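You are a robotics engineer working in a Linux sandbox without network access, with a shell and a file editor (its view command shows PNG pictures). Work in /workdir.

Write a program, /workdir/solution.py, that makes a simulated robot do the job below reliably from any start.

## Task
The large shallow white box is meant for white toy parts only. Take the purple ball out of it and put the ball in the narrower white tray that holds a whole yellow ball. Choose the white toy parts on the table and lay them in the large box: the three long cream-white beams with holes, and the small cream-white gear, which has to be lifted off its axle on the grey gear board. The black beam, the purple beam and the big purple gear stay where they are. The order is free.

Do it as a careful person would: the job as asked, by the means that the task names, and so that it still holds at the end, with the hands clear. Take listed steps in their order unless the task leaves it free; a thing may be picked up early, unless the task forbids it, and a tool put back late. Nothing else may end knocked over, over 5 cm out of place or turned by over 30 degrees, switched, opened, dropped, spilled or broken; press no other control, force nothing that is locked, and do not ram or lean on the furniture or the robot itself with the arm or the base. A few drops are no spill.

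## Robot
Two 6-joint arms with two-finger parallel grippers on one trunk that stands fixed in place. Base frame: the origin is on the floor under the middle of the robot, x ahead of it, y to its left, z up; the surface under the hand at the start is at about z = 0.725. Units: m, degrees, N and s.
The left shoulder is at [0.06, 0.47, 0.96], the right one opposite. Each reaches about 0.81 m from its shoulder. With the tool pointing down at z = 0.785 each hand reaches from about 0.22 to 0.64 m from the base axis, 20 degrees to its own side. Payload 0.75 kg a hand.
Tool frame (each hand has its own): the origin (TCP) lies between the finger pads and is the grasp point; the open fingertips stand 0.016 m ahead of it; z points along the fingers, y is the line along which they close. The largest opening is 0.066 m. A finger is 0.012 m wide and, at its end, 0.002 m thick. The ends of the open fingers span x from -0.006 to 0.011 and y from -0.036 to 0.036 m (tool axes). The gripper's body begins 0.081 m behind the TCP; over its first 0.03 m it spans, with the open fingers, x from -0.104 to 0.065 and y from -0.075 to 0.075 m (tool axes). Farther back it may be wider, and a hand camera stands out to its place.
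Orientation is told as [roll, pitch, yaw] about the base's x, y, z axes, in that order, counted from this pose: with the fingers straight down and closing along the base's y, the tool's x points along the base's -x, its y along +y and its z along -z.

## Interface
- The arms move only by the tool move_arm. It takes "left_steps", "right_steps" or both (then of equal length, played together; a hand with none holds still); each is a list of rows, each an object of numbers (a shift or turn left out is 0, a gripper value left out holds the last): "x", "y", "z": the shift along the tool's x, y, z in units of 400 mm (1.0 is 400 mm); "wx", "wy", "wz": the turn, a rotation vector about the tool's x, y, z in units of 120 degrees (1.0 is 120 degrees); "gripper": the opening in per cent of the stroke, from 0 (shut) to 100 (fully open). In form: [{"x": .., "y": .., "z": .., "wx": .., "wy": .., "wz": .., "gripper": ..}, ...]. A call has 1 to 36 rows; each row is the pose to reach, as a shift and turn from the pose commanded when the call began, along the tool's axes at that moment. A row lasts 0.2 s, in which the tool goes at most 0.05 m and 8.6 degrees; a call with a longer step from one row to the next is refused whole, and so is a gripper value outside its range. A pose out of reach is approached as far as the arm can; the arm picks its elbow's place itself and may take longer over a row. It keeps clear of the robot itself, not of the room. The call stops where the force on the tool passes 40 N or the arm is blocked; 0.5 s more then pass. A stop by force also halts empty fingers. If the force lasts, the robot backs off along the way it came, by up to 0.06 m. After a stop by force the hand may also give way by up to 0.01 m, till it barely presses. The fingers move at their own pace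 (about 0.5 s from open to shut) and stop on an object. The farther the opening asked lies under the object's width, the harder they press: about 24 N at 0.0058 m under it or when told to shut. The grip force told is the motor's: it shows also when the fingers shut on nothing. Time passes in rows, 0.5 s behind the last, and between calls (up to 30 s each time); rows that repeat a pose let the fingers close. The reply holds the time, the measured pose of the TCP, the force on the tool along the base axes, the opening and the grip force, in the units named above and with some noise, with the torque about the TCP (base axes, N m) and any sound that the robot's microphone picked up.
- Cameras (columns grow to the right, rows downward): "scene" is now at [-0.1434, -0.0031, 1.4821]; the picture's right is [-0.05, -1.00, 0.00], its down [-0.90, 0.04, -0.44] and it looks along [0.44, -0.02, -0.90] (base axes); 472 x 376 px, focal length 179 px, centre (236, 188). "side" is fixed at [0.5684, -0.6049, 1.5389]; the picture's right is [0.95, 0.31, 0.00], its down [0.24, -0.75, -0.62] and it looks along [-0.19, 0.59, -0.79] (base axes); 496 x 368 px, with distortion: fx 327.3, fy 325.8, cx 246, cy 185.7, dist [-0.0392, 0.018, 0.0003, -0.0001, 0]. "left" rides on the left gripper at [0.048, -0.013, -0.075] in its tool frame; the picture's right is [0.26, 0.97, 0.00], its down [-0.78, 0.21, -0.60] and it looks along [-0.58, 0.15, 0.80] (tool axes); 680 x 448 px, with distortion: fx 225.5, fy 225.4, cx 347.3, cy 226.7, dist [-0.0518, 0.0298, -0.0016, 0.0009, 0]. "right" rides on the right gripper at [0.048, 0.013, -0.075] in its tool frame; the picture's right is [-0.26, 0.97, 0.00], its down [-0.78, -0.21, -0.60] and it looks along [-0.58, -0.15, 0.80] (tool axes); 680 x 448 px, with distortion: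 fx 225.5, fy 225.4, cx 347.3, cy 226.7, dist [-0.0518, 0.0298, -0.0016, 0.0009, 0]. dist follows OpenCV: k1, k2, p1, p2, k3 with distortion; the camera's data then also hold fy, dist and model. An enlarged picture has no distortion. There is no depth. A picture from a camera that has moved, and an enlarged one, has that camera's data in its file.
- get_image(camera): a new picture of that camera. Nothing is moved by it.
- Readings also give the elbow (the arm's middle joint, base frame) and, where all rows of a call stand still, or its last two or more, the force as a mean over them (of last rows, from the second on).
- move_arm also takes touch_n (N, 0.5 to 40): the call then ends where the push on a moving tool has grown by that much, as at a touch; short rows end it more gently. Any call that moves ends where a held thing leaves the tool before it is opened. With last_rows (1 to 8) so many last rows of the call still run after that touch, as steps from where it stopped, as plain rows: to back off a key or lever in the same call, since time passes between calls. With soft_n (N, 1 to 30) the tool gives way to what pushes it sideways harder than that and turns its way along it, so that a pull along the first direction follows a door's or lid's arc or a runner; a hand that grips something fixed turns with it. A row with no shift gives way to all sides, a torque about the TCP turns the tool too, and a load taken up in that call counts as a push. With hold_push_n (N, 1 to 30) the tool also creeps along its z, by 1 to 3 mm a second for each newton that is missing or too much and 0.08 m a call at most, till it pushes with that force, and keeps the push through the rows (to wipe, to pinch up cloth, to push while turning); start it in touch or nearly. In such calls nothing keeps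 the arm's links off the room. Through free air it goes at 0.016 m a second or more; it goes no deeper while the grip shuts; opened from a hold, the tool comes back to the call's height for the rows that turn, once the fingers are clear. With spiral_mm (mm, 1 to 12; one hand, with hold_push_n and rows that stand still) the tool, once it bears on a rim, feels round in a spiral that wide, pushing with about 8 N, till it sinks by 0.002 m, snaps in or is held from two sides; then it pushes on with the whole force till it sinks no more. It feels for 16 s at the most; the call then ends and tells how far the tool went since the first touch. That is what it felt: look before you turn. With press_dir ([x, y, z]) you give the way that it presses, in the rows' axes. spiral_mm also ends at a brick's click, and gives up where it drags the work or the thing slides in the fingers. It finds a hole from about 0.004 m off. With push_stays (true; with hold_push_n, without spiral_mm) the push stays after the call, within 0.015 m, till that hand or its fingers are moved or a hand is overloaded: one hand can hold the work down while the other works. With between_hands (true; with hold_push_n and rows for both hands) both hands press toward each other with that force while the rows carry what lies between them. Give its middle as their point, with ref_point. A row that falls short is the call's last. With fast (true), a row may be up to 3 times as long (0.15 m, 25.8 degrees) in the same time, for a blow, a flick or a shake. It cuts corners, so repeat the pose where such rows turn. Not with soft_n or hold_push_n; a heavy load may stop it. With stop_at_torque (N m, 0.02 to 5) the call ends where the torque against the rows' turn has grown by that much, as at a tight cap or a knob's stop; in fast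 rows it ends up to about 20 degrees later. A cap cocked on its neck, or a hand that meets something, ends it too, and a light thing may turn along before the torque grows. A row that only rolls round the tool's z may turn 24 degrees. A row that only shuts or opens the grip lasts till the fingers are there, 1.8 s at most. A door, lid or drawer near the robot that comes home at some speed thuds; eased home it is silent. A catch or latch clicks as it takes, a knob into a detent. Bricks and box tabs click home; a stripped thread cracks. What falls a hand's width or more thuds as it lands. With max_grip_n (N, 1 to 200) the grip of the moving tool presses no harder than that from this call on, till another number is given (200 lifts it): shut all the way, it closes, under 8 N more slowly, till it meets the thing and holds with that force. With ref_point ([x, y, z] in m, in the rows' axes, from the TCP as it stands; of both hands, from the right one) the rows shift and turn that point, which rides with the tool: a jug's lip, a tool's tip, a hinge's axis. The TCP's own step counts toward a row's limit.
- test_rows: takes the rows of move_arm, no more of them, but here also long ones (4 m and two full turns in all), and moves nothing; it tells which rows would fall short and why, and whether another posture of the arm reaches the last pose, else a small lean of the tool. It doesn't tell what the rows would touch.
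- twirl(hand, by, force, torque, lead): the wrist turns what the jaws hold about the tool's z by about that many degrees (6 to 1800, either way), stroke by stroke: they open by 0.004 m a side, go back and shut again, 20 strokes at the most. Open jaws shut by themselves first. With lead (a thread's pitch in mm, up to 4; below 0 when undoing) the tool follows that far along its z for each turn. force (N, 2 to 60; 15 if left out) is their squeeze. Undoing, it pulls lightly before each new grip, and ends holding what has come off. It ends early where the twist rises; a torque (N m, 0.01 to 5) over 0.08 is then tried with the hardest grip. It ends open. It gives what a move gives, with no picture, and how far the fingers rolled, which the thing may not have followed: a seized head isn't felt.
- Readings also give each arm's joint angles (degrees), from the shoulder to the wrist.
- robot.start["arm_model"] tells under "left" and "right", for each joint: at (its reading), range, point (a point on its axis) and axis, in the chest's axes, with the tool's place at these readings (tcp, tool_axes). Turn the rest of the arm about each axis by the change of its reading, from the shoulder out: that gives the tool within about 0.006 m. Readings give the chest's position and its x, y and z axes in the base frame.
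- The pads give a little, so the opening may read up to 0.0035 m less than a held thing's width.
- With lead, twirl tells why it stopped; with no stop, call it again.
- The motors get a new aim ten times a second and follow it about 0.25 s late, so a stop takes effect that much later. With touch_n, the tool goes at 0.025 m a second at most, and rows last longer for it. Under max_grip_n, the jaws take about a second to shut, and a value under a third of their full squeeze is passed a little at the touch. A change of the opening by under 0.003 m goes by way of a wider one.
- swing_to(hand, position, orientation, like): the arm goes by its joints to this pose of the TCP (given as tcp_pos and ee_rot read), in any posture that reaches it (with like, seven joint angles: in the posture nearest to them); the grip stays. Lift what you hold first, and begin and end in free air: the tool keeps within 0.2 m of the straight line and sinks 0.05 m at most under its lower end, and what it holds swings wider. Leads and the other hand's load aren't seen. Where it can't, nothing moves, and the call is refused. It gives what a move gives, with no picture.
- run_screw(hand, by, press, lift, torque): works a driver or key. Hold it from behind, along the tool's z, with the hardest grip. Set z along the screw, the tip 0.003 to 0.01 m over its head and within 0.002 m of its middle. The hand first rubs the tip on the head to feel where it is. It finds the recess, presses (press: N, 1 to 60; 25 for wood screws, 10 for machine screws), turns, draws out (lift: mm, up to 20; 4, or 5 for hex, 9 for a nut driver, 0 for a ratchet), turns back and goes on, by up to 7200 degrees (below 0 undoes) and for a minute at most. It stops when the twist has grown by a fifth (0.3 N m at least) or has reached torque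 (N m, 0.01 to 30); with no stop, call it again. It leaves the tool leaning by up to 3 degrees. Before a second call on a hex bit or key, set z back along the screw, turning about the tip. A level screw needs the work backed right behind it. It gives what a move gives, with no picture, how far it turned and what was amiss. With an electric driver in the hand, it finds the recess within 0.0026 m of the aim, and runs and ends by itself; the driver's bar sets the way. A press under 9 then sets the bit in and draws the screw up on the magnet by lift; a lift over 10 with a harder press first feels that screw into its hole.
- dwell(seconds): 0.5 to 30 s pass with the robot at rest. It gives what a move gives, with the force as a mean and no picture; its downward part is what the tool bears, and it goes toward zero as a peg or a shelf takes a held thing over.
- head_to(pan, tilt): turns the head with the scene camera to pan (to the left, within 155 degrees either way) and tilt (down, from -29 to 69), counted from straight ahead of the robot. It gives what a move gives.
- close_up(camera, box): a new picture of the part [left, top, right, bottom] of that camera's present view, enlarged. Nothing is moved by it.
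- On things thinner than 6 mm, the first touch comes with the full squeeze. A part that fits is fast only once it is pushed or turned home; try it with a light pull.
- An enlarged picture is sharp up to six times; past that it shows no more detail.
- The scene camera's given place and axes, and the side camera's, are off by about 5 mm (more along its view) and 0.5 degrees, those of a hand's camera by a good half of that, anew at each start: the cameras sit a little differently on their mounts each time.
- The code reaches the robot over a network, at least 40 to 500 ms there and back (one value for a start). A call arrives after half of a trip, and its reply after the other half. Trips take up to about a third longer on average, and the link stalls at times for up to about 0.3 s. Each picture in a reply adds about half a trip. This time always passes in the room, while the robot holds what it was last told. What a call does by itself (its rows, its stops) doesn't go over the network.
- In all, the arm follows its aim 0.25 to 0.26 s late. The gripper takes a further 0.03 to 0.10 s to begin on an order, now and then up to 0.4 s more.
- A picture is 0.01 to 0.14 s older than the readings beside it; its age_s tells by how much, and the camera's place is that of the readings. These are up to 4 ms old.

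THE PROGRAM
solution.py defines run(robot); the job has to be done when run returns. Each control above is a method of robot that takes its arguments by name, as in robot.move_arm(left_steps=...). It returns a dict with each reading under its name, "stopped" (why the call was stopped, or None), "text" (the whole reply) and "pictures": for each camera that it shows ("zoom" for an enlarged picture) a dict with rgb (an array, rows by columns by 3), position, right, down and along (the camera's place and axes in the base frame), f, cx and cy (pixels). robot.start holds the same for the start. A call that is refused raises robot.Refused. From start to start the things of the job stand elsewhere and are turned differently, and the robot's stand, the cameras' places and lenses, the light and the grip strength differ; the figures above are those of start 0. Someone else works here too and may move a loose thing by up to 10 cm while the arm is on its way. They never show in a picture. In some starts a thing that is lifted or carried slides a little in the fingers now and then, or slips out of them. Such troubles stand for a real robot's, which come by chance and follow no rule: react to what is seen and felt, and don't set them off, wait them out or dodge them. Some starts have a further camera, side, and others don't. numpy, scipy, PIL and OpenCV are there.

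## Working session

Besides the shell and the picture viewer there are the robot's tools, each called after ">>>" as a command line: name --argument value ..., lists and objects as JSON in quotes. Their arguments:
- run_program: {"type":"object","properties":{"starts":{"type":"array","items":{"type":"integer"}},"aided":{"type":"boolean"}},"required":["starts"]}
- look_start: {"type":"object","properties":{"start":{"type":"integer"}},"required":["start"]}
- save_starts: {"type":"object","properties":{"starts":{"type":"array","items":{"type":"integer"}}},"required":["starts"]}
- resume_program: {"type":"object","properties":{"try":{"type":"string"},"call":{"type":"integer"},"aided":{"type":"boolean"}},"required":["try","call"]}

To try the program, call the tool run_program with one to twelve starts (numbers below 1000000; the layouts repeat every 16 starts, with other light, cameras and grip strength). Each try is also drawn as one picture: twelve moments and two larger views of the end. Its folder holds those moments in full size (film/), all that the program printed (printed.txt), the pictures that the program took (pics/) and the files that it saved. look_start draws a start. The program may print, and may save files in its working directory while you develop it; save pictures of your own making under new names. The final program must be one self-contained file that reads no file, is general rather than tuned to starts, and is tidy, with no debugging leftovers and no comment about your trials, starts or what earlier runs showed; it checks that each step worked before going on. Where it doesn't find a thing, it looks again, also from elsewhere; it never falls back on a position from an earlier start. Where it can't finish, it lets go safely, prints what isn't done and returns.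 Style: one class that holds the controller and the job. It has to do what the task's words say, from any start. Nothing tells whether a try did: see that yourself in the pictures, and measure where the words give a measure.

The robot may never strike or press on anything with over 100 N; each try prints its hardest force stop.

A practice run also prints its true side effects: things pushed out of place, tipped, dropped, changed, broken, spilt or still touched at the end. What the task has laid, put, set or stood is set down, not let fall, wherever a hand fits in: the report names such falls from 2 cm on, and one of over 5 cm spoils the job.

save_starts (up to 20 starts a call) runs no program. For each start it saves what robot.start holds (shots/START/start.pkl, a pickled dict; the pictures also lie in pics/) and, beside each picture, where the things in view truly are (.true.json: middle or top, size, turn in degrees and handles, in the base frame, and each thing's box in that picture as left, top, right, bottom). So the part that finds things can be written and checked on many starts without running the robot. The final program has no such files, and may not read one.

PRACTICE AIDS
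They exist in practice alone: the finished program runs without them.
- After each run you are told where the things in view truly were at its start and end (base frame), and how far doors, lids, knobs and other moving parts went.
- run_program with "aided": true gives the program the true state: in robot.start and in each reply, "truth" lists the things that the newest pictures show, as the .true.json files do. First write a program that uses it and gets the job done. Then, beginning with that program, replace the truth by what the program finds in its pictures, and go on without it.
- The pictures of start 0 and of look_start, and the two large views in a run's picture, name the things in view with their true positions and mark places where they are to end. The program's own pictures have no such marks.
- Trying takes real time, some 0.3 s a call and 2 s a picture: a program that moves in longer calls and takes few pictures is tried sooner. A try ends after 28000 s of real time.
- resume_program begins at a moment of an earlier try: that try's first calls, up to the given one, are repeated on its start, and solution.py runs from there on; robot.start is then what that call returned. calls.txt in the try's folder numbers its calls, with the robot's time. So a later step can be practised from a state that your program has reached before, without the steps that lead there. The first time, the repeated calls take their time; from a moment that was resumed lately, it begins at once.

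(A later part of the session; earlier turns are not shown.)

View /workdir/v/a.png

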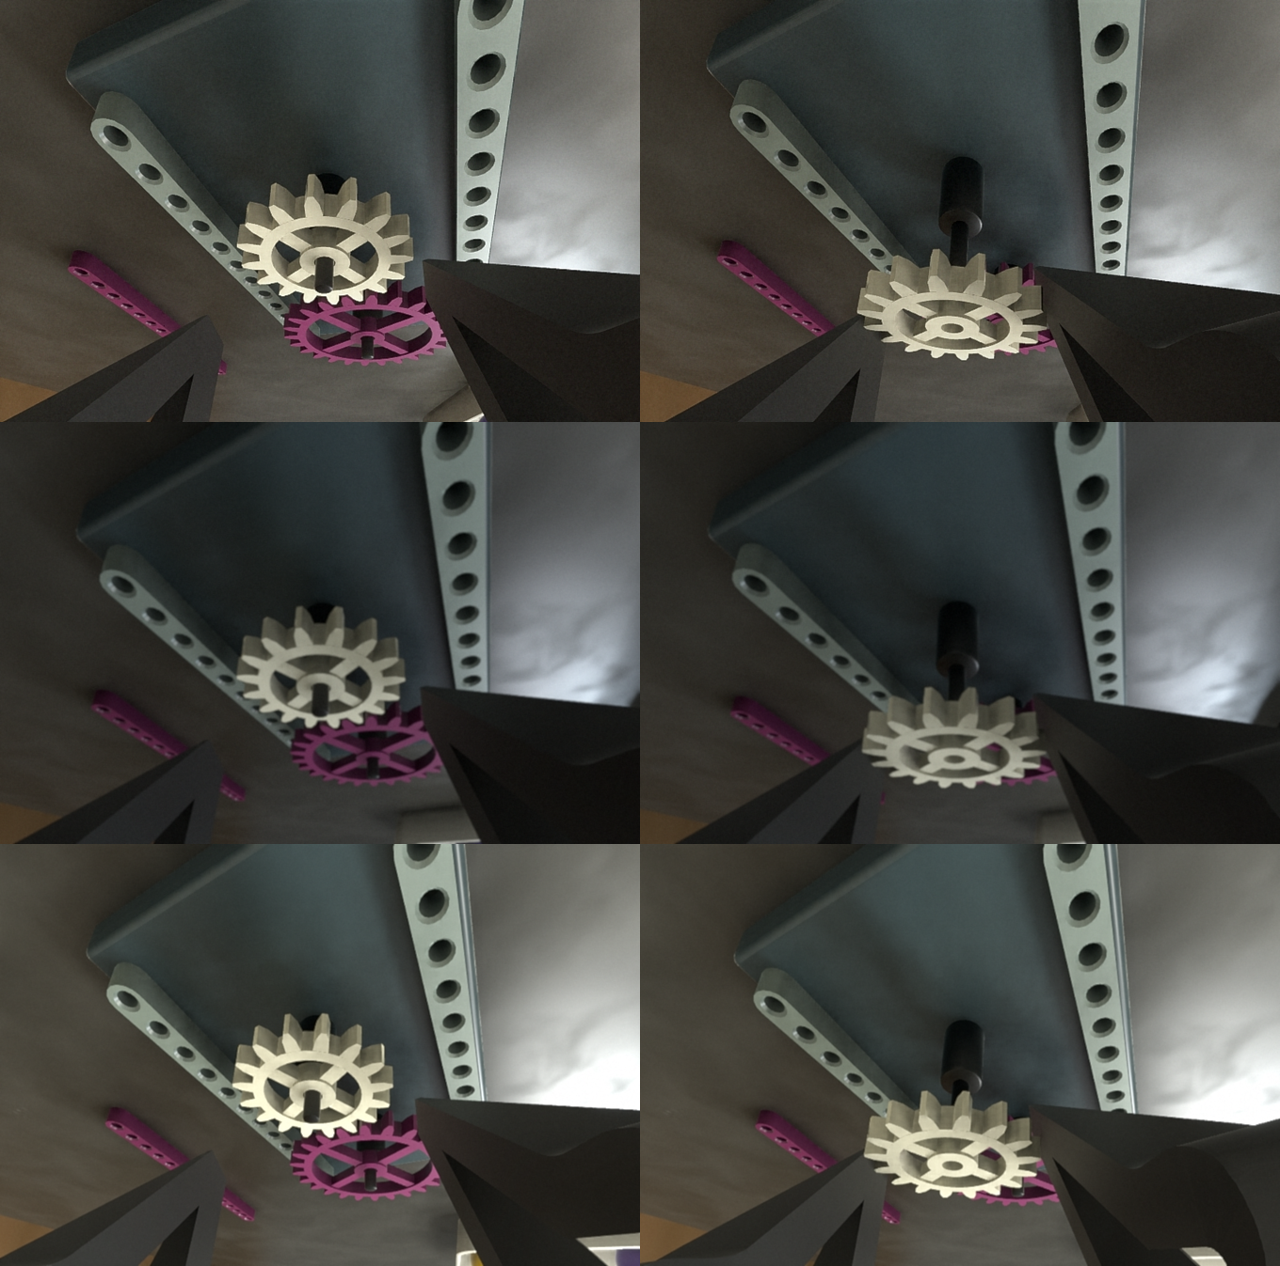

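```bash
cd /workdir && ls && wc -l src/*.py && cat src/head.py src/motion.py
```

```text
ana.py
ana2.py
ana3.py
ana4.py
build.sh
dev.py
exp_motion.py
mont.py
pics
runs
shots
solution.py
src
start0
t1.py
t10.py
t11.py
t12.py
t2.py
t3.py
t4.py
t5.py
t6.py
t7.py
t8.py
t9.py
tool_truth.py
tr.sh
v
   56 src/calib.py
   50 src/exp_collect.py
  149 src/head.py
  204 src/job.py
  133 src/motion.py
  179 src/plan.py
  151 src/survey.py
   72 src/tail_dev.py
   92 src/tail_exp.py
  264 src/vision.py
 1350 total
"""Sort the toy kit: the purple ball into the ball tray, the white beams and the white gear into the large box.

The head camera maps the table; each grasp is aimed with the hand's own camera; every step is checked by the grip
or by a new picture, and the map is made anew before each part.
"""

import collections
import itertools

import cv2
import numpy as np
from scipy.optimize import least_squares
from scipy.spatial.transform import Rotation

TABLE = 0.725
PLATFORM_FRONT, PLATFORM_TOP, PLATFORM_BOTTOM = 0.182, 0.833, 0.773
UP = np.array([0.0, 0.0, 1.0])
POINT_DOWN = np.diag([-1.0, 1.0, -1.0])
SIDE = {"left": 1.0, "right": -1.0}
OPENING = 0.066
CELL = 0.002
AREA = (0.08, 0.90, -0.62, 0.72)

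# Length, width, corner radius and height of each kind of thing.
SHAPES = {
    "box": (0.240, 0.200, 0.014, 0.030),
    "tray": (0.200, 0.130, 0.014, 0.035),
    "beam": (0.148, 0.009, 0.0045, 0.008),
    "gear": (0.044, 0.044, 0.022, 0.006),
    "big gear": (0.064, 0.064, 0.032, 0.006),
    "board": (0.140, 0.090, 0.003, 0.020),
    "axle": (0.010, 0.010, 0.005, 0.044),
    "ball": (0.052, 0.052, 0.026, 0.052),
    "yellow ball": (0.052, 0.052, 0.026, 0.052),
}
# How far inside and outside an outline the search compares, its blur, and the cells from one trial place to the next.
PROBES = {
    "box": (0.009, 0.013, 0.004, 3),
    "tray": (0.009, 0.013, 0.004, 3),
    "beam": (0.0045, 0.0065, 0.0022, 1),
    "gear": (0.0065, 0.005, 0.002, 1),
    "big gear": (0.0065, 0.005, 0.002, 1),
    "ball": (0.007, 0.008, 0.003, 1),
    "yellow ball": (0.007, 0.008, 0.003, 1),
}
FLOOR = 0.003
WALL_SLOPE = 0.007
GEAR_SEAT, GEAR_SPACING = TABLE + 0.030, 0.050

# Cross-sections of a finger: place along the tool's z, half width, thickness.
FINGER = ((0.016, 0.0052, 0.001), (-0.030, 0.014, 0.020), (-0.050, 0.017, 0.036), (-0.081, 0.018, 0.040))
CAMERA = np.array([0.048, 0.0, -0.075])
# Points on the side of the hand that faces the table, in tool axes: camera, body, drive and wrist.
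BODY = np.array([(x, y, z) for xs, ys, z in (((0.060,), (-0.025, 0.0, 0.025), -0.068),
                                             ((0.065,), (-0.030, 0.0, 0.030), -0.085),
                                             ((0.072,), (-0.030, 0.030), -0.115),
                                             ((-0.025, 0.025), (-0.075, -0.04, 0.0, 0.04, 0.075), -0.081),
                                             ((-0.025, 0.025), (-0.075, 0.075), -0.120),
                                             ((-0.108, -0.065), (-0.028, 0.028), -0.085),
                                             ((-0.045, 0.045), (-0.045, 0.045), -0.180)) for x in xs for y in ys])
SCOUTING = {"right": ((0.24, -0.33), (0.24, -0.08), (0.52, -0.25)), "left": ((0.24, 0.20), (0.24, 0.45), (0.45, 0.10))}
AWKWARD, HOPELESS = 5.0, 30.0

# Parts of a camera's view, as slopes against its axis: left, top, right, bottom.
WIDE = (-1.23, -1.0, 1.17, 0.58)
NEAR = (-0.87, -1.0, 0.86, 0.14)
HEAD_TILES = [(middle - 0.44, -0.37, middle + 0.44, 0.33) for middle in (0.0, -0.52, 0.52)]

# For each part: the opening to approach with, how far ahead of the TCP its middle is held, and the height to aim from.
GRIPS = {"ball": (0.066, 0.002, 0.040), "beam": (0.026, 0.012, 0.020), "gear": (0.057, 0.008, 0.022)}


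def turn(axis, angle):
    """Rotation matrices about the base axis 0, 1 or 2, for one angle or an array of angles (radians)."""
    angle = np.asarray(angle, float)
    i, j = (axis + 1) % 3, (axis + 2) % 3
    m = np.zeros(angle.shape + (3, 3))
    m[..., axis, axis] = 1.0
    m[..., i, i] = m[..., j, j] = np.cos(angle)
    m[..., j, i] = np.sin(angle)
    m[..., i, j] = -np.sin(angle)
    return m


def wrap(angle, period=2 * np.pi):
    return (angle + period / 2) % period - period / 2


def outline(kind, grow=0.0, count=48):
    """Evenly spaced points on a thing's outline seen from above, and the outward directions there."""
    length, width, radius, _ = SHAPES[kind]
    angles = np.radians(np.arange(0.05, 360, 0.1))
    normals = np.c_[np.cos(angles), np.sin(angles)]
    points = np.sign(normals) * [length / 2 - radius, width / 2 - radius] + radius * normals
    points, normals = np.vstack([points, points[:1]]), np.vstack([normals, normals[:1]])
    run = np.r_[0, np.cumsum(np.linalg.norm(np.diff(points, axis=0), axis=1))]
    at = (np.arange(count) + 0.5) * run[-1] / count
    points, normals = (np.c_[np.interp(at, run, a[:, 0]), np.interp(at, run, a[:, 1])] for a in (points, normals))
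    return points + grow * normals, normals


def outline_height(kind):
    """How far above its underside a thing shows its outline."""
    return SHAPES[kind][3] * (1.0 if kind in ("box", "tray") else 0.5)


def make_thing(kind, x, y, z, yaw=0.0):
    """A thing of the map; its place is the middle of its underside."""
    return {"kind": kind, "place": np.array([x, y, z], float), "yaw": float(yaw)}


def to_local(thing, points):
    return (np.asarray(points)[..., :2] - thing["place"][:2]) @ turn(2, thing["yaw"])[:2, :2]


def to_map(thing, points):
    size = np.shape(points)[-1]
    return points @ turn(2, thing["yaw"])[:size, :size].T + thing["place"][:size]


def outside(thing, points):
    """Distance of points from a thing's outline seen from above; negative inside."""
    length, width, radius, _ = SHAPES[thing["kind"]]
    d = np.abs(to_local(thing, points)) - [length / 2 - radius, width / 2 - radius]
    return np.linalg.norm(np.maximum(d, 0), axis=-1) + np.minimum(d.max(axis=-1), 0) - radius


class Sorter:
    """The controller of both arms, the perception and the job."""

    def __init__(self, robot):
        self.robot = robot
        self.state = robot.start
        self.shoulder, self.links, self.command = {}, {}, {}
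        self.twist = {hand: np.eye(3) for hand in SIDE}
        self.shift = {hand: np.zeros(3) for hand in SIDE}
        self.mount = {hand: np.zeros(3) for hand in SIDE}
        self.head_shift = np.zeros(3)
        self.calibrated = set()
        self.relays = 0
        self.box = self.tray = self.ball = self.yellow = self.gear = None
        self.beams, self.board, self.laid, self.clutter = [], [], [], []
        for hand in SIDE:
            model = robot.start["arm_model"][hand]
            chain = np.array([model["point"][1], model["point"][3], model["point"][5], model["tcp"]])
            self.shoulder[hand] = chain[0] + robot.start["chest position"]
            self.links[hand] = np.linalg.norm(np.diff(chain, axis=0), axis=1)
            self.command[hand] = self.joints(hand)

    # ---------------------------------------------------------------- kinematics

    def inverse(self, hand, place, axes):
        """Joint angles (azimuth, shoulder, elbow, three of the wrist) for tool poses; the elbow is 0 out of reach."""
        upper, fore, tool = self.links[hand]
        d = place - tool * axes[..., 2] - self.shoulder[hand]
        span = np.linalg.norm(d, axis=-1)
        azimuth = np.arctan2(d[..., 1], d[..., 0])
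        slope = np.arccos(d[..., 2] / span)
        lift = slope - np.arccos(np.clip((upper**2 + span**2 - fore**2) / (2 * upper * span), -1, 1))
        drop = slope + np.arccos(np.clip((fore**2 + span**2 - upper**2) / (2 * fore * span), -1, 1))
        w = np.swapaxes(turn(2, azimuth) @ turn(1, drop), -1, -2) @ axes
        wrist = [np.arctan2(w[..., 1, 2], w[..., 0, 2]), np.arccos(np.clip(w[..., 2, 2], -1, 1)),
                 np.arctan2(w[..., 2, 1], -w[..., 2, 0])]
        return np.stack([azimuth, lift, drop - lift] + wrist, axis=-1)

    def forward(self, hand, q):
        """Tool place and axes, and the elbow's place, for joint angles."""
        upper, fore, tool = self.links[hand]
        first = turn(2, q[..., 0]) @ turn(1, q[..., 1])
        second = first @ turn(1, q[..., 2])
        axes = second @ turn(2, q[..., 3]) @ turn(1, q[..., 4]) @ turn(2, q[..., 5])
        elbow = self.shoulder[hand] + upper * first[..., 2]
        return elbow + fore * second[..., 2] + tool * axes[..., 2], axes, elbow

    @staticmethod
    def sag_and_play(q):
        """How far each soft joint hangs beyond its command, and the half width of its friction band."""
        load = np.sin(q[1])
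        return (np.radians([0, 0.6 + 1.2 * load, 0.35, 0, 0, 0]),
                np.radians([0.17, 0.8 + 0.62 * abs(load), 0.42, 0.15, 0.18, 0.12]))

    def read_pose(self, hand, state=None):
        state = state or self.state
        axes = Rotation.from_euler("xyz", state[hand + "_ee_rot"], degrees=True).as_matrix() @ POINT_DOWN
        return np.array(state[hand + "_tcp_pos"], float), axes

    def joints(self, hand):
        return self.inverse(hand, *self.read_pose(hand))

    def twist_at(self, hand, place, axes):
        """The turn from the tool's read axes to its true ones; it goes round with the arm's azimuth."""
        wrist = place - self.links[hand][2] * axes[..., 2] - self.shoulder[hand]
        swing = turn(2, np.arctan2(wrist[..., 1], wrist[..., 0]))
        return swing @ self.twist[hand] @ np.swapaxes(swing, -1, -2)

    def corrected(self, hand, place, axes):
        """Tool poses as the joints tell them, brought into the frame of the head camera's map."""
        return place + self.shift[hand], self.twist_at(hand, place, axes) @ axes

    def pose(self, hand, state=None):
        return self.corrected(hand, *self.read_pose(hand, state))

    def solve(self, hand, place, axes):
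        """Joint angles for tool poses in the map."""
        place, read = place - self.shift[hand], axes
        for _ in range(2):
            read = np.swapaxes(self.twist_at(hand, place, read), -1, -2) @ axes
        return self.inverse(hand, place, read)

    # ---------------------------------------------------------------- motion

    def send(self, hand, commands, opening=None, **options):
        """Play joint commands as rows of move_arm; returns why the call was stopped, or None."""
        origin, frame, _ = self.forward(hand, self.command[hand])
        places, axes, _ = self.forward(hand, np.array(commands))
        shifts = (places - origin) @ frame / 0.4
        turns = Rotation.from_matrix(frame.T @ axes).as_rotvec(degrees=True) / 120
        rows = [dict(zip(("x", "y", "z", "wx", "wy", "wz"), row)) for row in np.hstack([shifts, turns]).tolist()]
        if opening is not None:
            rows[0]["gripper"] = float(np.clip(100 * opening / OPENING, 0, 100))
        self.state = self.robot.move_arm(**{hand + "_steps": rows}, **options)
        self.command[hand] = np.array(commands[-1])
        return self.state["stopped"]

    def follow(self, hand, path, **options):
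        """Lead the joints through these angles, commanding ahead by their sag and friction."""
        q = self.joints(hand)
        sag, play = self.sag_and_play(q)
        lead = np.clip((self.command[hand] - q + sag) / play, -1, 1)
        commands = []
        for goal in path:
            step = goal - q
            lead = np.where(np.abs(step) > np.radians(0.03), np.sign(step), lead)
            if not commands:
                commands.append(q - sag + 0.9 * play * lead)
            sag, play = self.sag_and_play(goal)
            commands.append(goal - sag + play * lead)
            q = np.where(np.abs(step) > np.radians(0.03), goal, q)
        commands = self.thin_steps(hand, commands)
        before = self.joints(hand)
        stopped = None
        while commands and not stopped:
            stopped = self.send(hand, commands[:36], **options)
            commands = commands[36:]
        q = self.joints(hand)
        sag, play = self.sag_and_play(q)
        dragged = (np.abs(q - before) > np.radians(0.25)) | bool(stopped)
        self.command[hand] = q - sag + np.where(dragged, play * lead, np.clip(self.command[hand] - q + sag, -play, play))
        return stopped

    def thin_steps(self, hand, commands):
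        """Split steps that are longer than a row may be."""
        rows, last = [], self.command[hand]
        for goal in commands:
            places, axes, _ = self.forward(hand, np.array([last, goal]))
            angle = Rotation.from_matrix(axes[0].T @ axes[1]).magnitude()
            parts = int(max(np.linalg.norm(places[1] - places[0]) / 0.042, angle / np.radians(7.5))) + 1
            rows += [last + (goal - last) * (k + 1) / parts for k in range(parts)]
            last = goal
        return rows

    def line(self, hand, start, end, speed):
        """Joint angles, one set a row, along the straight line between two poses; the wrist turns joint by joint."""
        first, last = self.solve(hand, *start), self.solve(hand, *end)
        way = end[0] - start[0]
        count = int(max(np.linalg.norm(way) / (0.2 * speed), np.abs(last - first).max() / np.radians(5))) + 2
        t = np.arange(1, count + 1) / count
        t = (0.5 * t + 0.25 * (1 - np.cos(np.pi * t)))[:, None]
        _, between, _ = self.forward(hand, first + t * (last - first))
        return self.inverse(hand, start[0] - self.shift[hand] + t * way, between)

    def go(self, hand, place, axes, speed=0.15, within=0.006, **options):
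        """Move in a straight line, then correct until the readings are within so many metres of the goal."""
        for _ in range(4):
            stopped = self.follow(hand, self.line(hand, self.pose(hand), (place, axes), speed), **options)
            if stopped or np.linalg.norm(self.pose(hand)[0] - place) < within:
                break
        return stopped

    def grip(self, hand, opening, **options):
        self.send(hand, [self.command[hand]] * 3, opening=opening, **options)
        return self.state[hand + "_width"]
```

```bash
cd /workdir && cat src/job.py src/plan.py
```

```text
    # ---------------------------------------------------------------- steps of the job

    @staticmethod
    def require(condition, trouble):
        if not condition:
            raise RuntimeError(trouble)

    def holds(self, hand, kind):
        return SHAPES[kind][1] - 0.0065 < self.state[hand + "_width"] < SHAPES[kind][1] + 0.004

    def travel(self, hand, place, axes, thing=None, load=None):
        """Bring the tool to a pose over whatever is in the way."""
        for goal, goal_axes in self.route(hand, place, axes, thing, load) + [(place, axes)]:
            now, now_axes = self.pose(hand)
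            if np.linalg.norm(goal - now) > 0.003 or np.abs(goal_axes - now_axes).max() > 0.03:
                stopped = self.go(hand, goal, goal_axes, speed=0.18 if load is None else 0.12, within=0.008)
                self.require(load is None or self.holds(hand, thing["kind"]), "it slipped out of the fingers")
                self.require(not stopped, f"the arm was stopped on its way: {stopped}")

    def park(self, hand):
        """Raise the hand beside the head camera's view."""
        place, axes = self.pose(hand)
        goal = np.array([0.25, 0.40 * SIDE[hand], 1.08]) + self.shift[hand]
        if np.linalg.norm(goal - place) > 0.03:
            if place[2] < 0.86:
                self.go(hand, np.r_[place[:2], 0.87], axes, within=0.02)
            self.travel(hand, goal, turn(2, -0.35 * SIDE[hand]) @ POINT_DOWN)

    def touch_down(self, hand, place, axes, steps=7):
        """Lower the tool in short steps until it no longer follows, near a pose where it should come to bear."""
        stopped = self.go(hand, place + 0.005 * UP, axes, speed=0.04, within=1.0)
        for _ in range(0 if stopped else steps):
            now, now_axes = self.pose(hand)
            step = self.solve(hand, now - 0.004 * UP, now_axes) - self.solve(hand, now, now_axes)
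            if self.send(hand, [self.command[hand] + step] * 2):
                self.command[hand] = self.joints(hand)
                break
            if now[2] - self.pose(hand)[0][2] < 0.0012:
                self.send(hand, [self.command[hand] - step])
                break

    def take(self, hand, thing, place, axes):
        """Aim at a thing with the hand's camera, from afar and from close by, grip it and lift it a little."""
        kind = thing["kind"]
        opening, _, hover = GRIPS[kind]
        doubt = 0.001 if kind == "beam" else 0.006

        def aim(seen):
            change = turn(2, wrap(seen["yaw"] - thing["yaw"], np.pi))
            moved = seen["place"] + change @ (place - thing["place"]), change @ axes
            thing.update(place=seen["place"], yaw=thing["yaw"] + wrap(seen["yaw"] - thing["yaw"], np.pi))
            return moved

        self.grip(hand, OPENING)
        self.travel(hand, place + axes @ [0.02 if kind == "beam" else 0.0, 0, -0.08], axes)
        found = self.sure(self.find([self.shoot(hand, NEAR)], kind, thing["place"][2], thing, height_doubt=doubt), 0.65, 0.6)
        self.require(found, f"the {kind} is not where the map has it")
        place, axes = aim(min(found, key=lambda seen: np.linalg.norm(seen["place"] - thing["place"])))
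        self.grip(hand, opening)
        self.require(not self.go(hand, place + hover * UP, axes, speed=0.1, within=0.003), "the hand met something")
        view = self.shoot(hand, NEAR)
        seen = self.fit([view], thing, 0.007, doubt, yaw_doubt=0.03)
        self.require(seen["matched"] > 0.5, f"the {kind} does not lie between the fingers")
        if kind == "beam":
            along = turn(2, seen["yaw"])[:, 0]
            seen["place"] = seen["place"] - along * (along @ (seen["place"] - thing["place"]))
        place, axes = aim(seen)
        self.go(hand, place + 0.8 * hover * UP, axes, speed=0.05, within=0.002)
        if kind == "ball" or thing.get("seated"):
            self.go(hand, place, axes, speed=0.04, within=0.003)
        else:
            self.touch_down(hand, place, axes)
        self.require(self.pose(hand)[0][2] - place[2] < 0.012, "the fingers stood on something")
        self.grip(hand, 0.0)
        self.require(self.holds(hand, kind), f"the fingers did not get the {kind}")
        gripped = self.pose(hand)
        stopped = self.go(hand, gripped[0] + 0.024 * UP, gripped[1], speed=0.03)
        self.require(self.holds(hand, kind) and not stopped, f"the {kind} did not come up")
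        if thing.get("seated"):
            self.check_board(hand, thing, view, gripped)
        return place, axes

    def check_board(self, hand, gear, view, gripped):
        """See that the board stayed on the table when the gear was lifted; if it came along, set it back."""
        lifted = dict(gear, place=gear["place"] + self.pose(hand)[0] - gripped[0])
        views = self.without([view], [gear]) + self.without([self.shoot(hand, NEAR)], [lifted])
        if self.resemblance(views, self.board[0]) < 0.5:
            self.touch_down(hand, *gripped)
            self.require(self.pose(hand)[0][2] - gripped[0][2] > 0.006, "the gear stuck on its axle")
            self.go(hand, gripped[0] + 0.024 * UP, gripped[1], speed=0.03)
        self.board.append(make_thing("axle", *gear["place"][:2], TABLE))

    def put(self, hand, thing, place, axes, container, toward=None):
        """Carry a thing that was gripped at this tool pose into a container, set it down and draw back."""
        kind = thing["kind"]
        load = self.load_points(thing, place, axes)
        for _ in range(4):
            _, goal, goal_axes, rest = self.best_spot(hand, thing, place, axes, container, toward)
            self.travel(hand, goal + (SHAPES[container["kind"]][3] + 0.012) * UP, goal_axes, thing, load)
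            container, before = self.refresh(container), container
            if container is before:
                break
        self.go(hand, goal + 0.018 * UP, goal_axes, speed=0.05, within=0.004)
        self.touch_down(hand, goal, goal_axes)
        self.require(self.holds(hand, kind), "it slipped out of the fingers")
        self.grip(hand, min(OPENING, SHAPES[kind][1] + 0.014))
        self.go(hand, goal + 0.04 * UP, goal_axes, speed=0.06, within=0.01)
        if kind != "ball":
            self.go(hand, goal + 0.02 * UP + goal_axes @ [0.02, 0, -0.09], goal_axes, within=0.01)
            self.grip(hand, OPENING)
            self.check_laid(hand, rest)

    def check_laid(self, hand, rest):
        """See with the hand's camera that a white part lies where it was set down, and note it."""
        found = [thing for thing in self.find_laid([self.shoot(hand, WIDE)]) if thing["kind"] == rest["kind"]]
        found.sort(key=lambda thing: outside(rest, thing["place"]))
        self.require(found and outside(rest, found[0]["place"]) < 0.014, f"the {rest['kind']} is not seen in the box")
        self.laid.append(found[0])

    def let_go(self, hand):
        """Lower whatever a hand holds until it rests, and open the fingers."""
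        width = self.state[hand + "_width"]
        if self.state[hand + "_grip_force"] > 3 and width > 0.002:
            place, axes = self.pose(hand)
            self.touch_down(hand, place - 0.015 * UP, axes, steps=int((place[2] - TABLE) / 0.004))
        self.grip(hand, min(OPENING, width + 0.015))

    def transfer(self, thing, container):
        """Bring one thing into its container; a ball that no one arm can bring over is first set nearer in the box."""
        cost, hand, place, axes = self.best_grasp(thing, container)
        toward = None
        if thing["kind"] == "ball" and cost > AWKWARD and self.relays < 2:
            last = min(SIDE, key=lambda side: np.linalg.norm(container["place"] - self.shoulder[side]))
            relay = self.best_grasp(thing, self.box, [side for side in SIDE if side != last], self.shoulder[last])
            if relay[0] < cost:
                (cost, hand, place, axes), container, toward = relay, self.box, self.shoulder[last]
        self.require(hand, f"no arm can bring the {thing['kind']} there")
        self.park("left" if hand == "right" else "right")
        if hand not in self.calibrated:
            self.calibrate(hand)
            _, hand, place, axes = self.best_grasp(thing, container, [hand], toward)
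            self.require(hand, f"no arm can bring the {thing['kind']} there")
        place, axes = self.take(hand, thing, place, axes)
        self.relays += toward is not None
        self.put(hand, thing, place, axes, container, toward)

    def scout(self):
        """Look from the hands' cameras for what the head camera cannot see, until the next task can be begun."""
        for hand, places in SCOUTING.items():
            if hand not in self.calibrated and self.box:
                self.calibrate(hand)
            self.grip(hand, OPENING)
            for x, y in places + ((self.box["place"][:2],) if self.box else ()):
                target = np.array([x, y, TABLE])
                axes = self.attitudes(hand, target, np.arange(-90, 91, 15), np.arange(-25, 41, 5))
                stands = target - axes @ (0.33 * turn(1, -np.radians(12)) @ UP + CAMERA)
                cost = self.cost(hand, stands, axes, OPENING) + 30 * np.maximum(0.30 - (stands + axes @ CAMERA)[:, 0], 0)
                k = np.argmin(cost + self.lean(hand, target, axes))
                self.travel(hand, stands[k], axes[k])
                self.add_to_map([self.shoot(hand, WIDE)])
                if not self.lacks_sight():
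                    return
            self.park(hand)

    def open_tasks(self):
        """What is still to be done, as its name, the thing (None if it is not in sight) and its container."""
        tasks = []
        if not self.ball_is_home():
            tasks.append(("the purple ball into the ball tray", self.ball, self.tray))
        kinds = [thing["kind"] for thing in self.laid]
        if self.gear or "gear" not in kinds:
            tasks.append(("the white gear into the large box", self.gear, self.box))
        missing = max(0, 3 - kinds.count("beam") - len(self.beams))
        tasks += [("a white beam into the large box", beam, self.box) for beam in self.beams + [None] * missing]
        return tasks

    def lacks_sight(self):
        return any(not all(task[1:]) for task in self.open_tasks()[:1])

    def work(self):
        for hand in SIDE:
            self.park(hand)
        self.state = self.robot.head_to(pan=0, tilt=55)
        self.level_head()
        for _ in range(14):
            try:
                for hand in SIDE:
                    self.park(hand)
                self.survey()
                if self.lacks_sight():
                    self.scout()
                ready = [task for task in self.open_tasks() if all(task[1:])]
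                if not ready:
                    break
                self.transfer(*ready[0][1:])
            except (RuntimeError, self.robot.Refused) as trouble:
                print("Trying again:", trouble)
                for hand in SIDE:
                    self.let_go(hand)
        for hand in SIDE:
            self.park(hand)
        for name, _, _ in self.open_tasks():
            print("Not done:", name)

    # ---------------------------------------------------------------- planning

    def attitudes(self, hand, target, headings, pitches, rolls=(0,)):
        """Tool axes for headings counted from the arm's direction to a target, pitches outward and rolls (degrees)."""
        heading, pitch, roll = np.radians(list(itertools.product(headings, pitches, rolls))).T
        return turn(2, self.bearing(hand, target) + heading) @ turn(1, -pitch) @ turn(0, roll) @ POINT_DOWN

    def bearing(self, hand, target):
        way = target - self.shoulder[hand]
        return np.arctan2(way[1], way[0])

    def lean(self, hand, target, axes):
        """A small cost for leaning the tool and for turning it out of the arm's plane."""
        heading = wrap(np.arctan2(-axes[..., 1, 0], -axes[..., 0, 0]) - self.bearing(hand, target))
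        return 1.5 * axes[..., 2, 0] ** 2 + 25 * axes[..., 2, 1] ** 2 + 0.1 * heading**2

    def strain(self, hand, place, axes):
        """A cost for postures near full stretch, near the wrist's singularity or near a joint's limit."""
        _, lift, elbow, swing, bend, roll = np.moveaxis(np.degrees(self.solve(hand, place, axes)), -1, 0)
        excess = [(50 - elbow) / 13, (30 - elbow) / 3, (elbow - 145) / 8, (lift - 68) / 5, (30 - bend) / 12,
                  (bend - 115) / 6, (np.abs(swing) - 80) / 20, (np.abs(roll) - 100) / 25]
        return (np.maximum(excess, 0) ** 2).sum(axis=0)

    def clearance(self, hand, points, skip=None):
        """How far points lie beside or above everything that stands on the table, and the robot's platform."""
        z = points[..., 2]
        read = points - self.shift[hand]
        gap = np.maximum(np.maximum(read[..., 0] - PLATFORM_FRONT, read[..., 2] - PLATFORM_TOP), PLATFORM_BOTTOM - z)
        for thing in self.things():
            if thing is skip or (thing["kind"] == "board" and skip and skip.get("seated")):
                continue
            height = SHAPES[thing["kind"]][3]
            above, beside = z - thing["place"][2] - height, outside(thing, points)
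            if thing["kind"] in ("box", "tray"):
                beside = np.maximum(beside, -beside - 0.002 - WALL_SLOPE * np.clip(-above / height, 0, 1))
            gap = np.minimum(gap, np.maximum(beside, above))
        for distance, height in zip(self.clutter, (0.010, 0.045)):
            gap = np.minimum(gap, np.maximum(self.look_up(distance, points), z - TABLE - height))
        return gap

    @staticmethod
    def look_up(layer, points):
        cells = np.clip(((points[..., :2] - [AREA[0], AREA[2]]) / CELL).round().astype(int), 0, np.array(layer.shape) - 1)
        return layer[cells[..., 0], cells[..., 1]]

    def cost(self, hand, place, axes, opening, skip=None, load=None):
        """A cost for tool poses, by the arm's strain and the room left round the fingers, the hand and its load."""
        def placed(points):
            return place[:, None] + points @ np.swapaxes(axes, 1, 2)

        def lack(gap, wanted):
            gap = gap.min(axis=1)
            return 6 * np.maximum(1 - gap / wanted, 0) ** 2 + 6 * (gap < 0.001)

        depths, halves, thicks = np.array(FINGER[::-1]).T
        fingers = [(x * np.interp(z, depths, halves), side * (opening / 2 + np.interp(z, depths, thicks)), z)
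                   for z in (0.016, 0.006, -0.004, -0.015, -0.030, -0.050) for x in (-1, 1) for side in (-1, 1)]
        body = placed(BODY)
        total = self.strain(hand, place, axes) + lack(self.clearance(hand, placed(np.array(fingers)), skip), 0.012)
        total += lack(np.minimum(self.clearance(hand, body, skip), body[..., 2] - TABLE), 0.028)
        if load is not None:
            total += lack(self.clearance(hand, placed(load), skip), 0.018)
        if self.clutter:
            wrist = place - self.links[hand][2] * axes[..., 2]
            forearm = wrist[:, None] + np.linspace(0, 0.5, 6)[:, None] * (self.shoulder[hand] - wrist)[:, None]
            gap = np.hstack([self.look_up(self.clutter[2], body), self.look_up(self.clutter[2], forearm) - 0.04])
            total += lack(gap, 0.07)
        return total

    @staticmethod
    def fingertip_depth(axes, opening):
        """How far below the TCP the fingers reach."""
        return -0.016 * axes[..., 2, 2] + 0.005 * np.abs(axes[..., 2, 0]) + (opening / 2 + 0.001) * np.abs(axes[..., 2, 1])

    def grasps(self, hand, thing):
        """Tool poses that hold a thing, with their costs."""
        kind = thing["kind"]
        opening, ahead, _ = GRIPS[kind]
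        middle = thing["place"] + SHAPES[kind][3] / 2 * UP
        if kind == "beam":
            heading = np.degrees(thing["yaw"] - self.bearing(hand, middle))
            axes = self.attitudes(hand, middle, (heading, heading + 180), np.arange(-25, 41, 5), (-14, -7, 0, 7, 14))
            offsets = np.tile([-0.03, -0.015, 0.0, 0.015, 0.03], len(axes))
            axes = np.repeat(axes, 5, axis=0)
            place = middle - ahead * axes[..., 2] + offsets[:, None] * turn(2, thing["yaw"])[:, 0]
            place[:, 2] = thing["place"][2] + self.fingertip_depth(axes, SHAPES[kind][1])
        else:
            rolls = (-12, -6, 0, 6, 12) if kind == "gear" else (0,)
            axes = self.attitudes(hand, middle, np.arange(-100, 101, 5), np.arange(-20, 49, 4), rolls)
            place, offsets = middle - ahead * axes[..., 2], 0.0
            place[:, 2] = np.maximum(place[:, 2], TABLE + self.fingertip_depth(axes, opening))
        cost = self.cost(hand, place, axes, opening, thing)
        if thing.get("seated"):
            tips = np.array(list(itertools.product((-0.006, 0.006), (-0.022, 0.022), (0.004, 0.016))))
            gap = outside(self.board[1], place[:, None] + tips @ np.swapaxes(axes, 1, 2)).min(axis=1)
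            cost += 14 * np.maximum(1 - gap / 0.015, 0) ** 2
        return place, axes, cost + self.lean(hand, middle, axes) + 600 * offsets**2

    @staticmethod
    def load_points(thing, place, axes):
        """The lower outline of a thing, in the axes of the tool that holds it."""
        rim = outline(thing["kind"], count=20)[0]
        return (to_map(thing, np.c_[rim, np.zeros(len(rim))]) - place) @ axes

    def best_spot(self, hand, thing, place, axes, container, toward=None):
        """Where in a container to set down a thing held by this tool pose: cost, tool place, tool axes and the thing."""
        kind = thing["kind"]
        middle = thing["place"] + SHAPES[kind][3] / 2 * UP
        floor = np.array(SHAPES[container["kind"]][:2]) / 2 - WALL_SLOPE - 0.002
        if kind == "beam":
            sets = [(container["yaw"] + quarter * np.pi / 2, (0.086, 0.018)[::(-1) ** quarter]) for quarter in range(4)]
            sets = [(turn(2, yaw - thing["yaw"]), yaw, room) for yaw, room in sets]
        elif kind == "gear":
            sets = [(change, 0.0, (0.036, 0.036)) for change in turn(2, np.radians(np.arange(-120, 121, 24)))]
        else:
            sets = [(goal @ axes.T, 0.0, (0.036, 0.036))
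                    for goal in self.attitudes(hand, container["place"], np.arange(-75, 76, 25), np.arange(-10, 46, 9))]
        spots, turns, yaws = [], [], []
        for change, yaw, room in sets:
            ranges = [np.linspace(-free, free, 1 + 2 * int(free / (0.007 if kind == "beam" else 0.016)))
                      if free > 0.016 else [0.0] for free in floor - room]
            for spot in itertools.product(*ranges):
                spots.append(spot), turns.append(change), yaws.append(yaw)
        spots, turns = np.array(spots), np.array(turns)
        rests = to_map(container, np.c_[spots, np.full(len(spots), FLOOR)])
        goals, goal_axes = rests + SHAPES[kind][3] / 2 * UP + turns @ (place - middle), turns @ axes
        opening = min(OPENING, SHAPES[kind][1] + 0.012)
        goals[:, 2] = np.maximum(goals[:, 2], TABLE + FLOOR + self.fingertip_depth(goal_axes, SHAPES[kind][1]))
        cost = self.cost(hand, goals, goal_axes, opening, thing) + self.lean(hand, container["place"], goal_axes)
        rims = rests[:, None] + np.c_[outline(kind, count=24)[0], np.zeros(24)] @ np.swapaxes(turn(2, yaws), 1, 2)
        gap = self.clearance(hand, rims, thing).min(axis=1)
        cost += 6 * np.maximum(1 - gap / 0.025, 0) ** 2 + 6 * (gap < 0.001)
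        if toward is not None:
            cost += 40 * np.linalg.norm(rests - toward, axis=1) - 40 * np.linalg.norm(rests - toward, axis=1).min()
        elif kind == "beam":
            cost += 5 * (0.12 - np.abs((rests - container["place"])[:, None] @ turn(2, yaws)[..., 1:2]).ravel())
        elif kind == "gear":
            cost += 10 * (0.14 - np.abs(spots).sum(axis=1))
        k = cost.argmin()
        return cost[k], goals[k], goal_axes[k], make_thing(kind, *rests[k], yaws[k])

    def best_grasp(self, thing, container, hands=tuple(SIDE), toward=None):
        """The cheapest way to bring a thing into a container: cost, hand, tool place and tool axes."""
        best = (np.inf, None, None, None)
        for hand in hands:
            place, axes, cost = self.grasps(hand, thing)
            leans = [tuple(lean) for lean in np.round(axes[:, 2, :2] * (thing["kind"] != "ball"), 2)]
            tried = collections.Counter()
            for k in np.argsort(cost):
                if cost[k] >= min(best[0], HOPELESS) or sum(tried.values()) > 40:
                    break
                if tried[leans[k]] < (4 if thing["kind"] == "beam" else 1):
                    tried[leans[k]] += 1
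                    total = cost[k] + self.best_spot(hand, thing, place[k], axes[k], container, toward)[0]
                    best = min(best, (total, hand, place[k], axes[k]), key=lambda plan: plan[0])
        return best

    def route(self, hand, place, axes, thing=None, load=None):
        """Poses that lead to a goal: up, across at the lowest height that leaves room, and down."""
        start = self.pose(hand)
        opening = self.state[hand + "_width"]
        best = (np.inf, None)
        bulges = np.array([(0, 0, 0), (0.06, 0, 0), (-0.08, 0, 0), (0.12, 0, 0), (-0.07, -0.09, 0), (0, -0.11, 0)])
        for level, bulge in itertools.product(np.r_[0.76:0.85:0.01, 0.88, 0.95], bulges * [1, SIDE[hand], 1]):
            ends = [(np.r_[p[:2], max(p[2], level)], a) for p, a in (start, (place, axes))]
            if bulge.any():
                halfway = self.line(hand, *ends, 1.0)
                _, middle_axes = self.corrected(hand, *self.forward(hand, halfway[(len(halfway) - 1) // 2])[:2])
                ends.insert(1, ((ends[0][0] + ends[1][0]) / 2 + bulge, middle_axes))
            price = 12 * (level - 0.76) + 6 * np.linalg.norm(bulge)
            if price < best[0]:
                rows = np.vstack([self.solve(hand, *ends[0])] + [self.line(hand, a, b, 0.05) for a, b in zip(ends, ends[1:])])
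                places, turned = self.corrected(hand, *self.forward(hand, rows)[:2])
                price += self.cost(hand, places, turned, opening, thing, load).max()
                if load is not None:
                    price += 200 * max(0.0, TABLE + 0.02 - (places[:, None, 2] + turned[:, 2] @ load.T).min())
                best = min(best, (price, ends), key=lambda way: way[0])
        return best[1]
```

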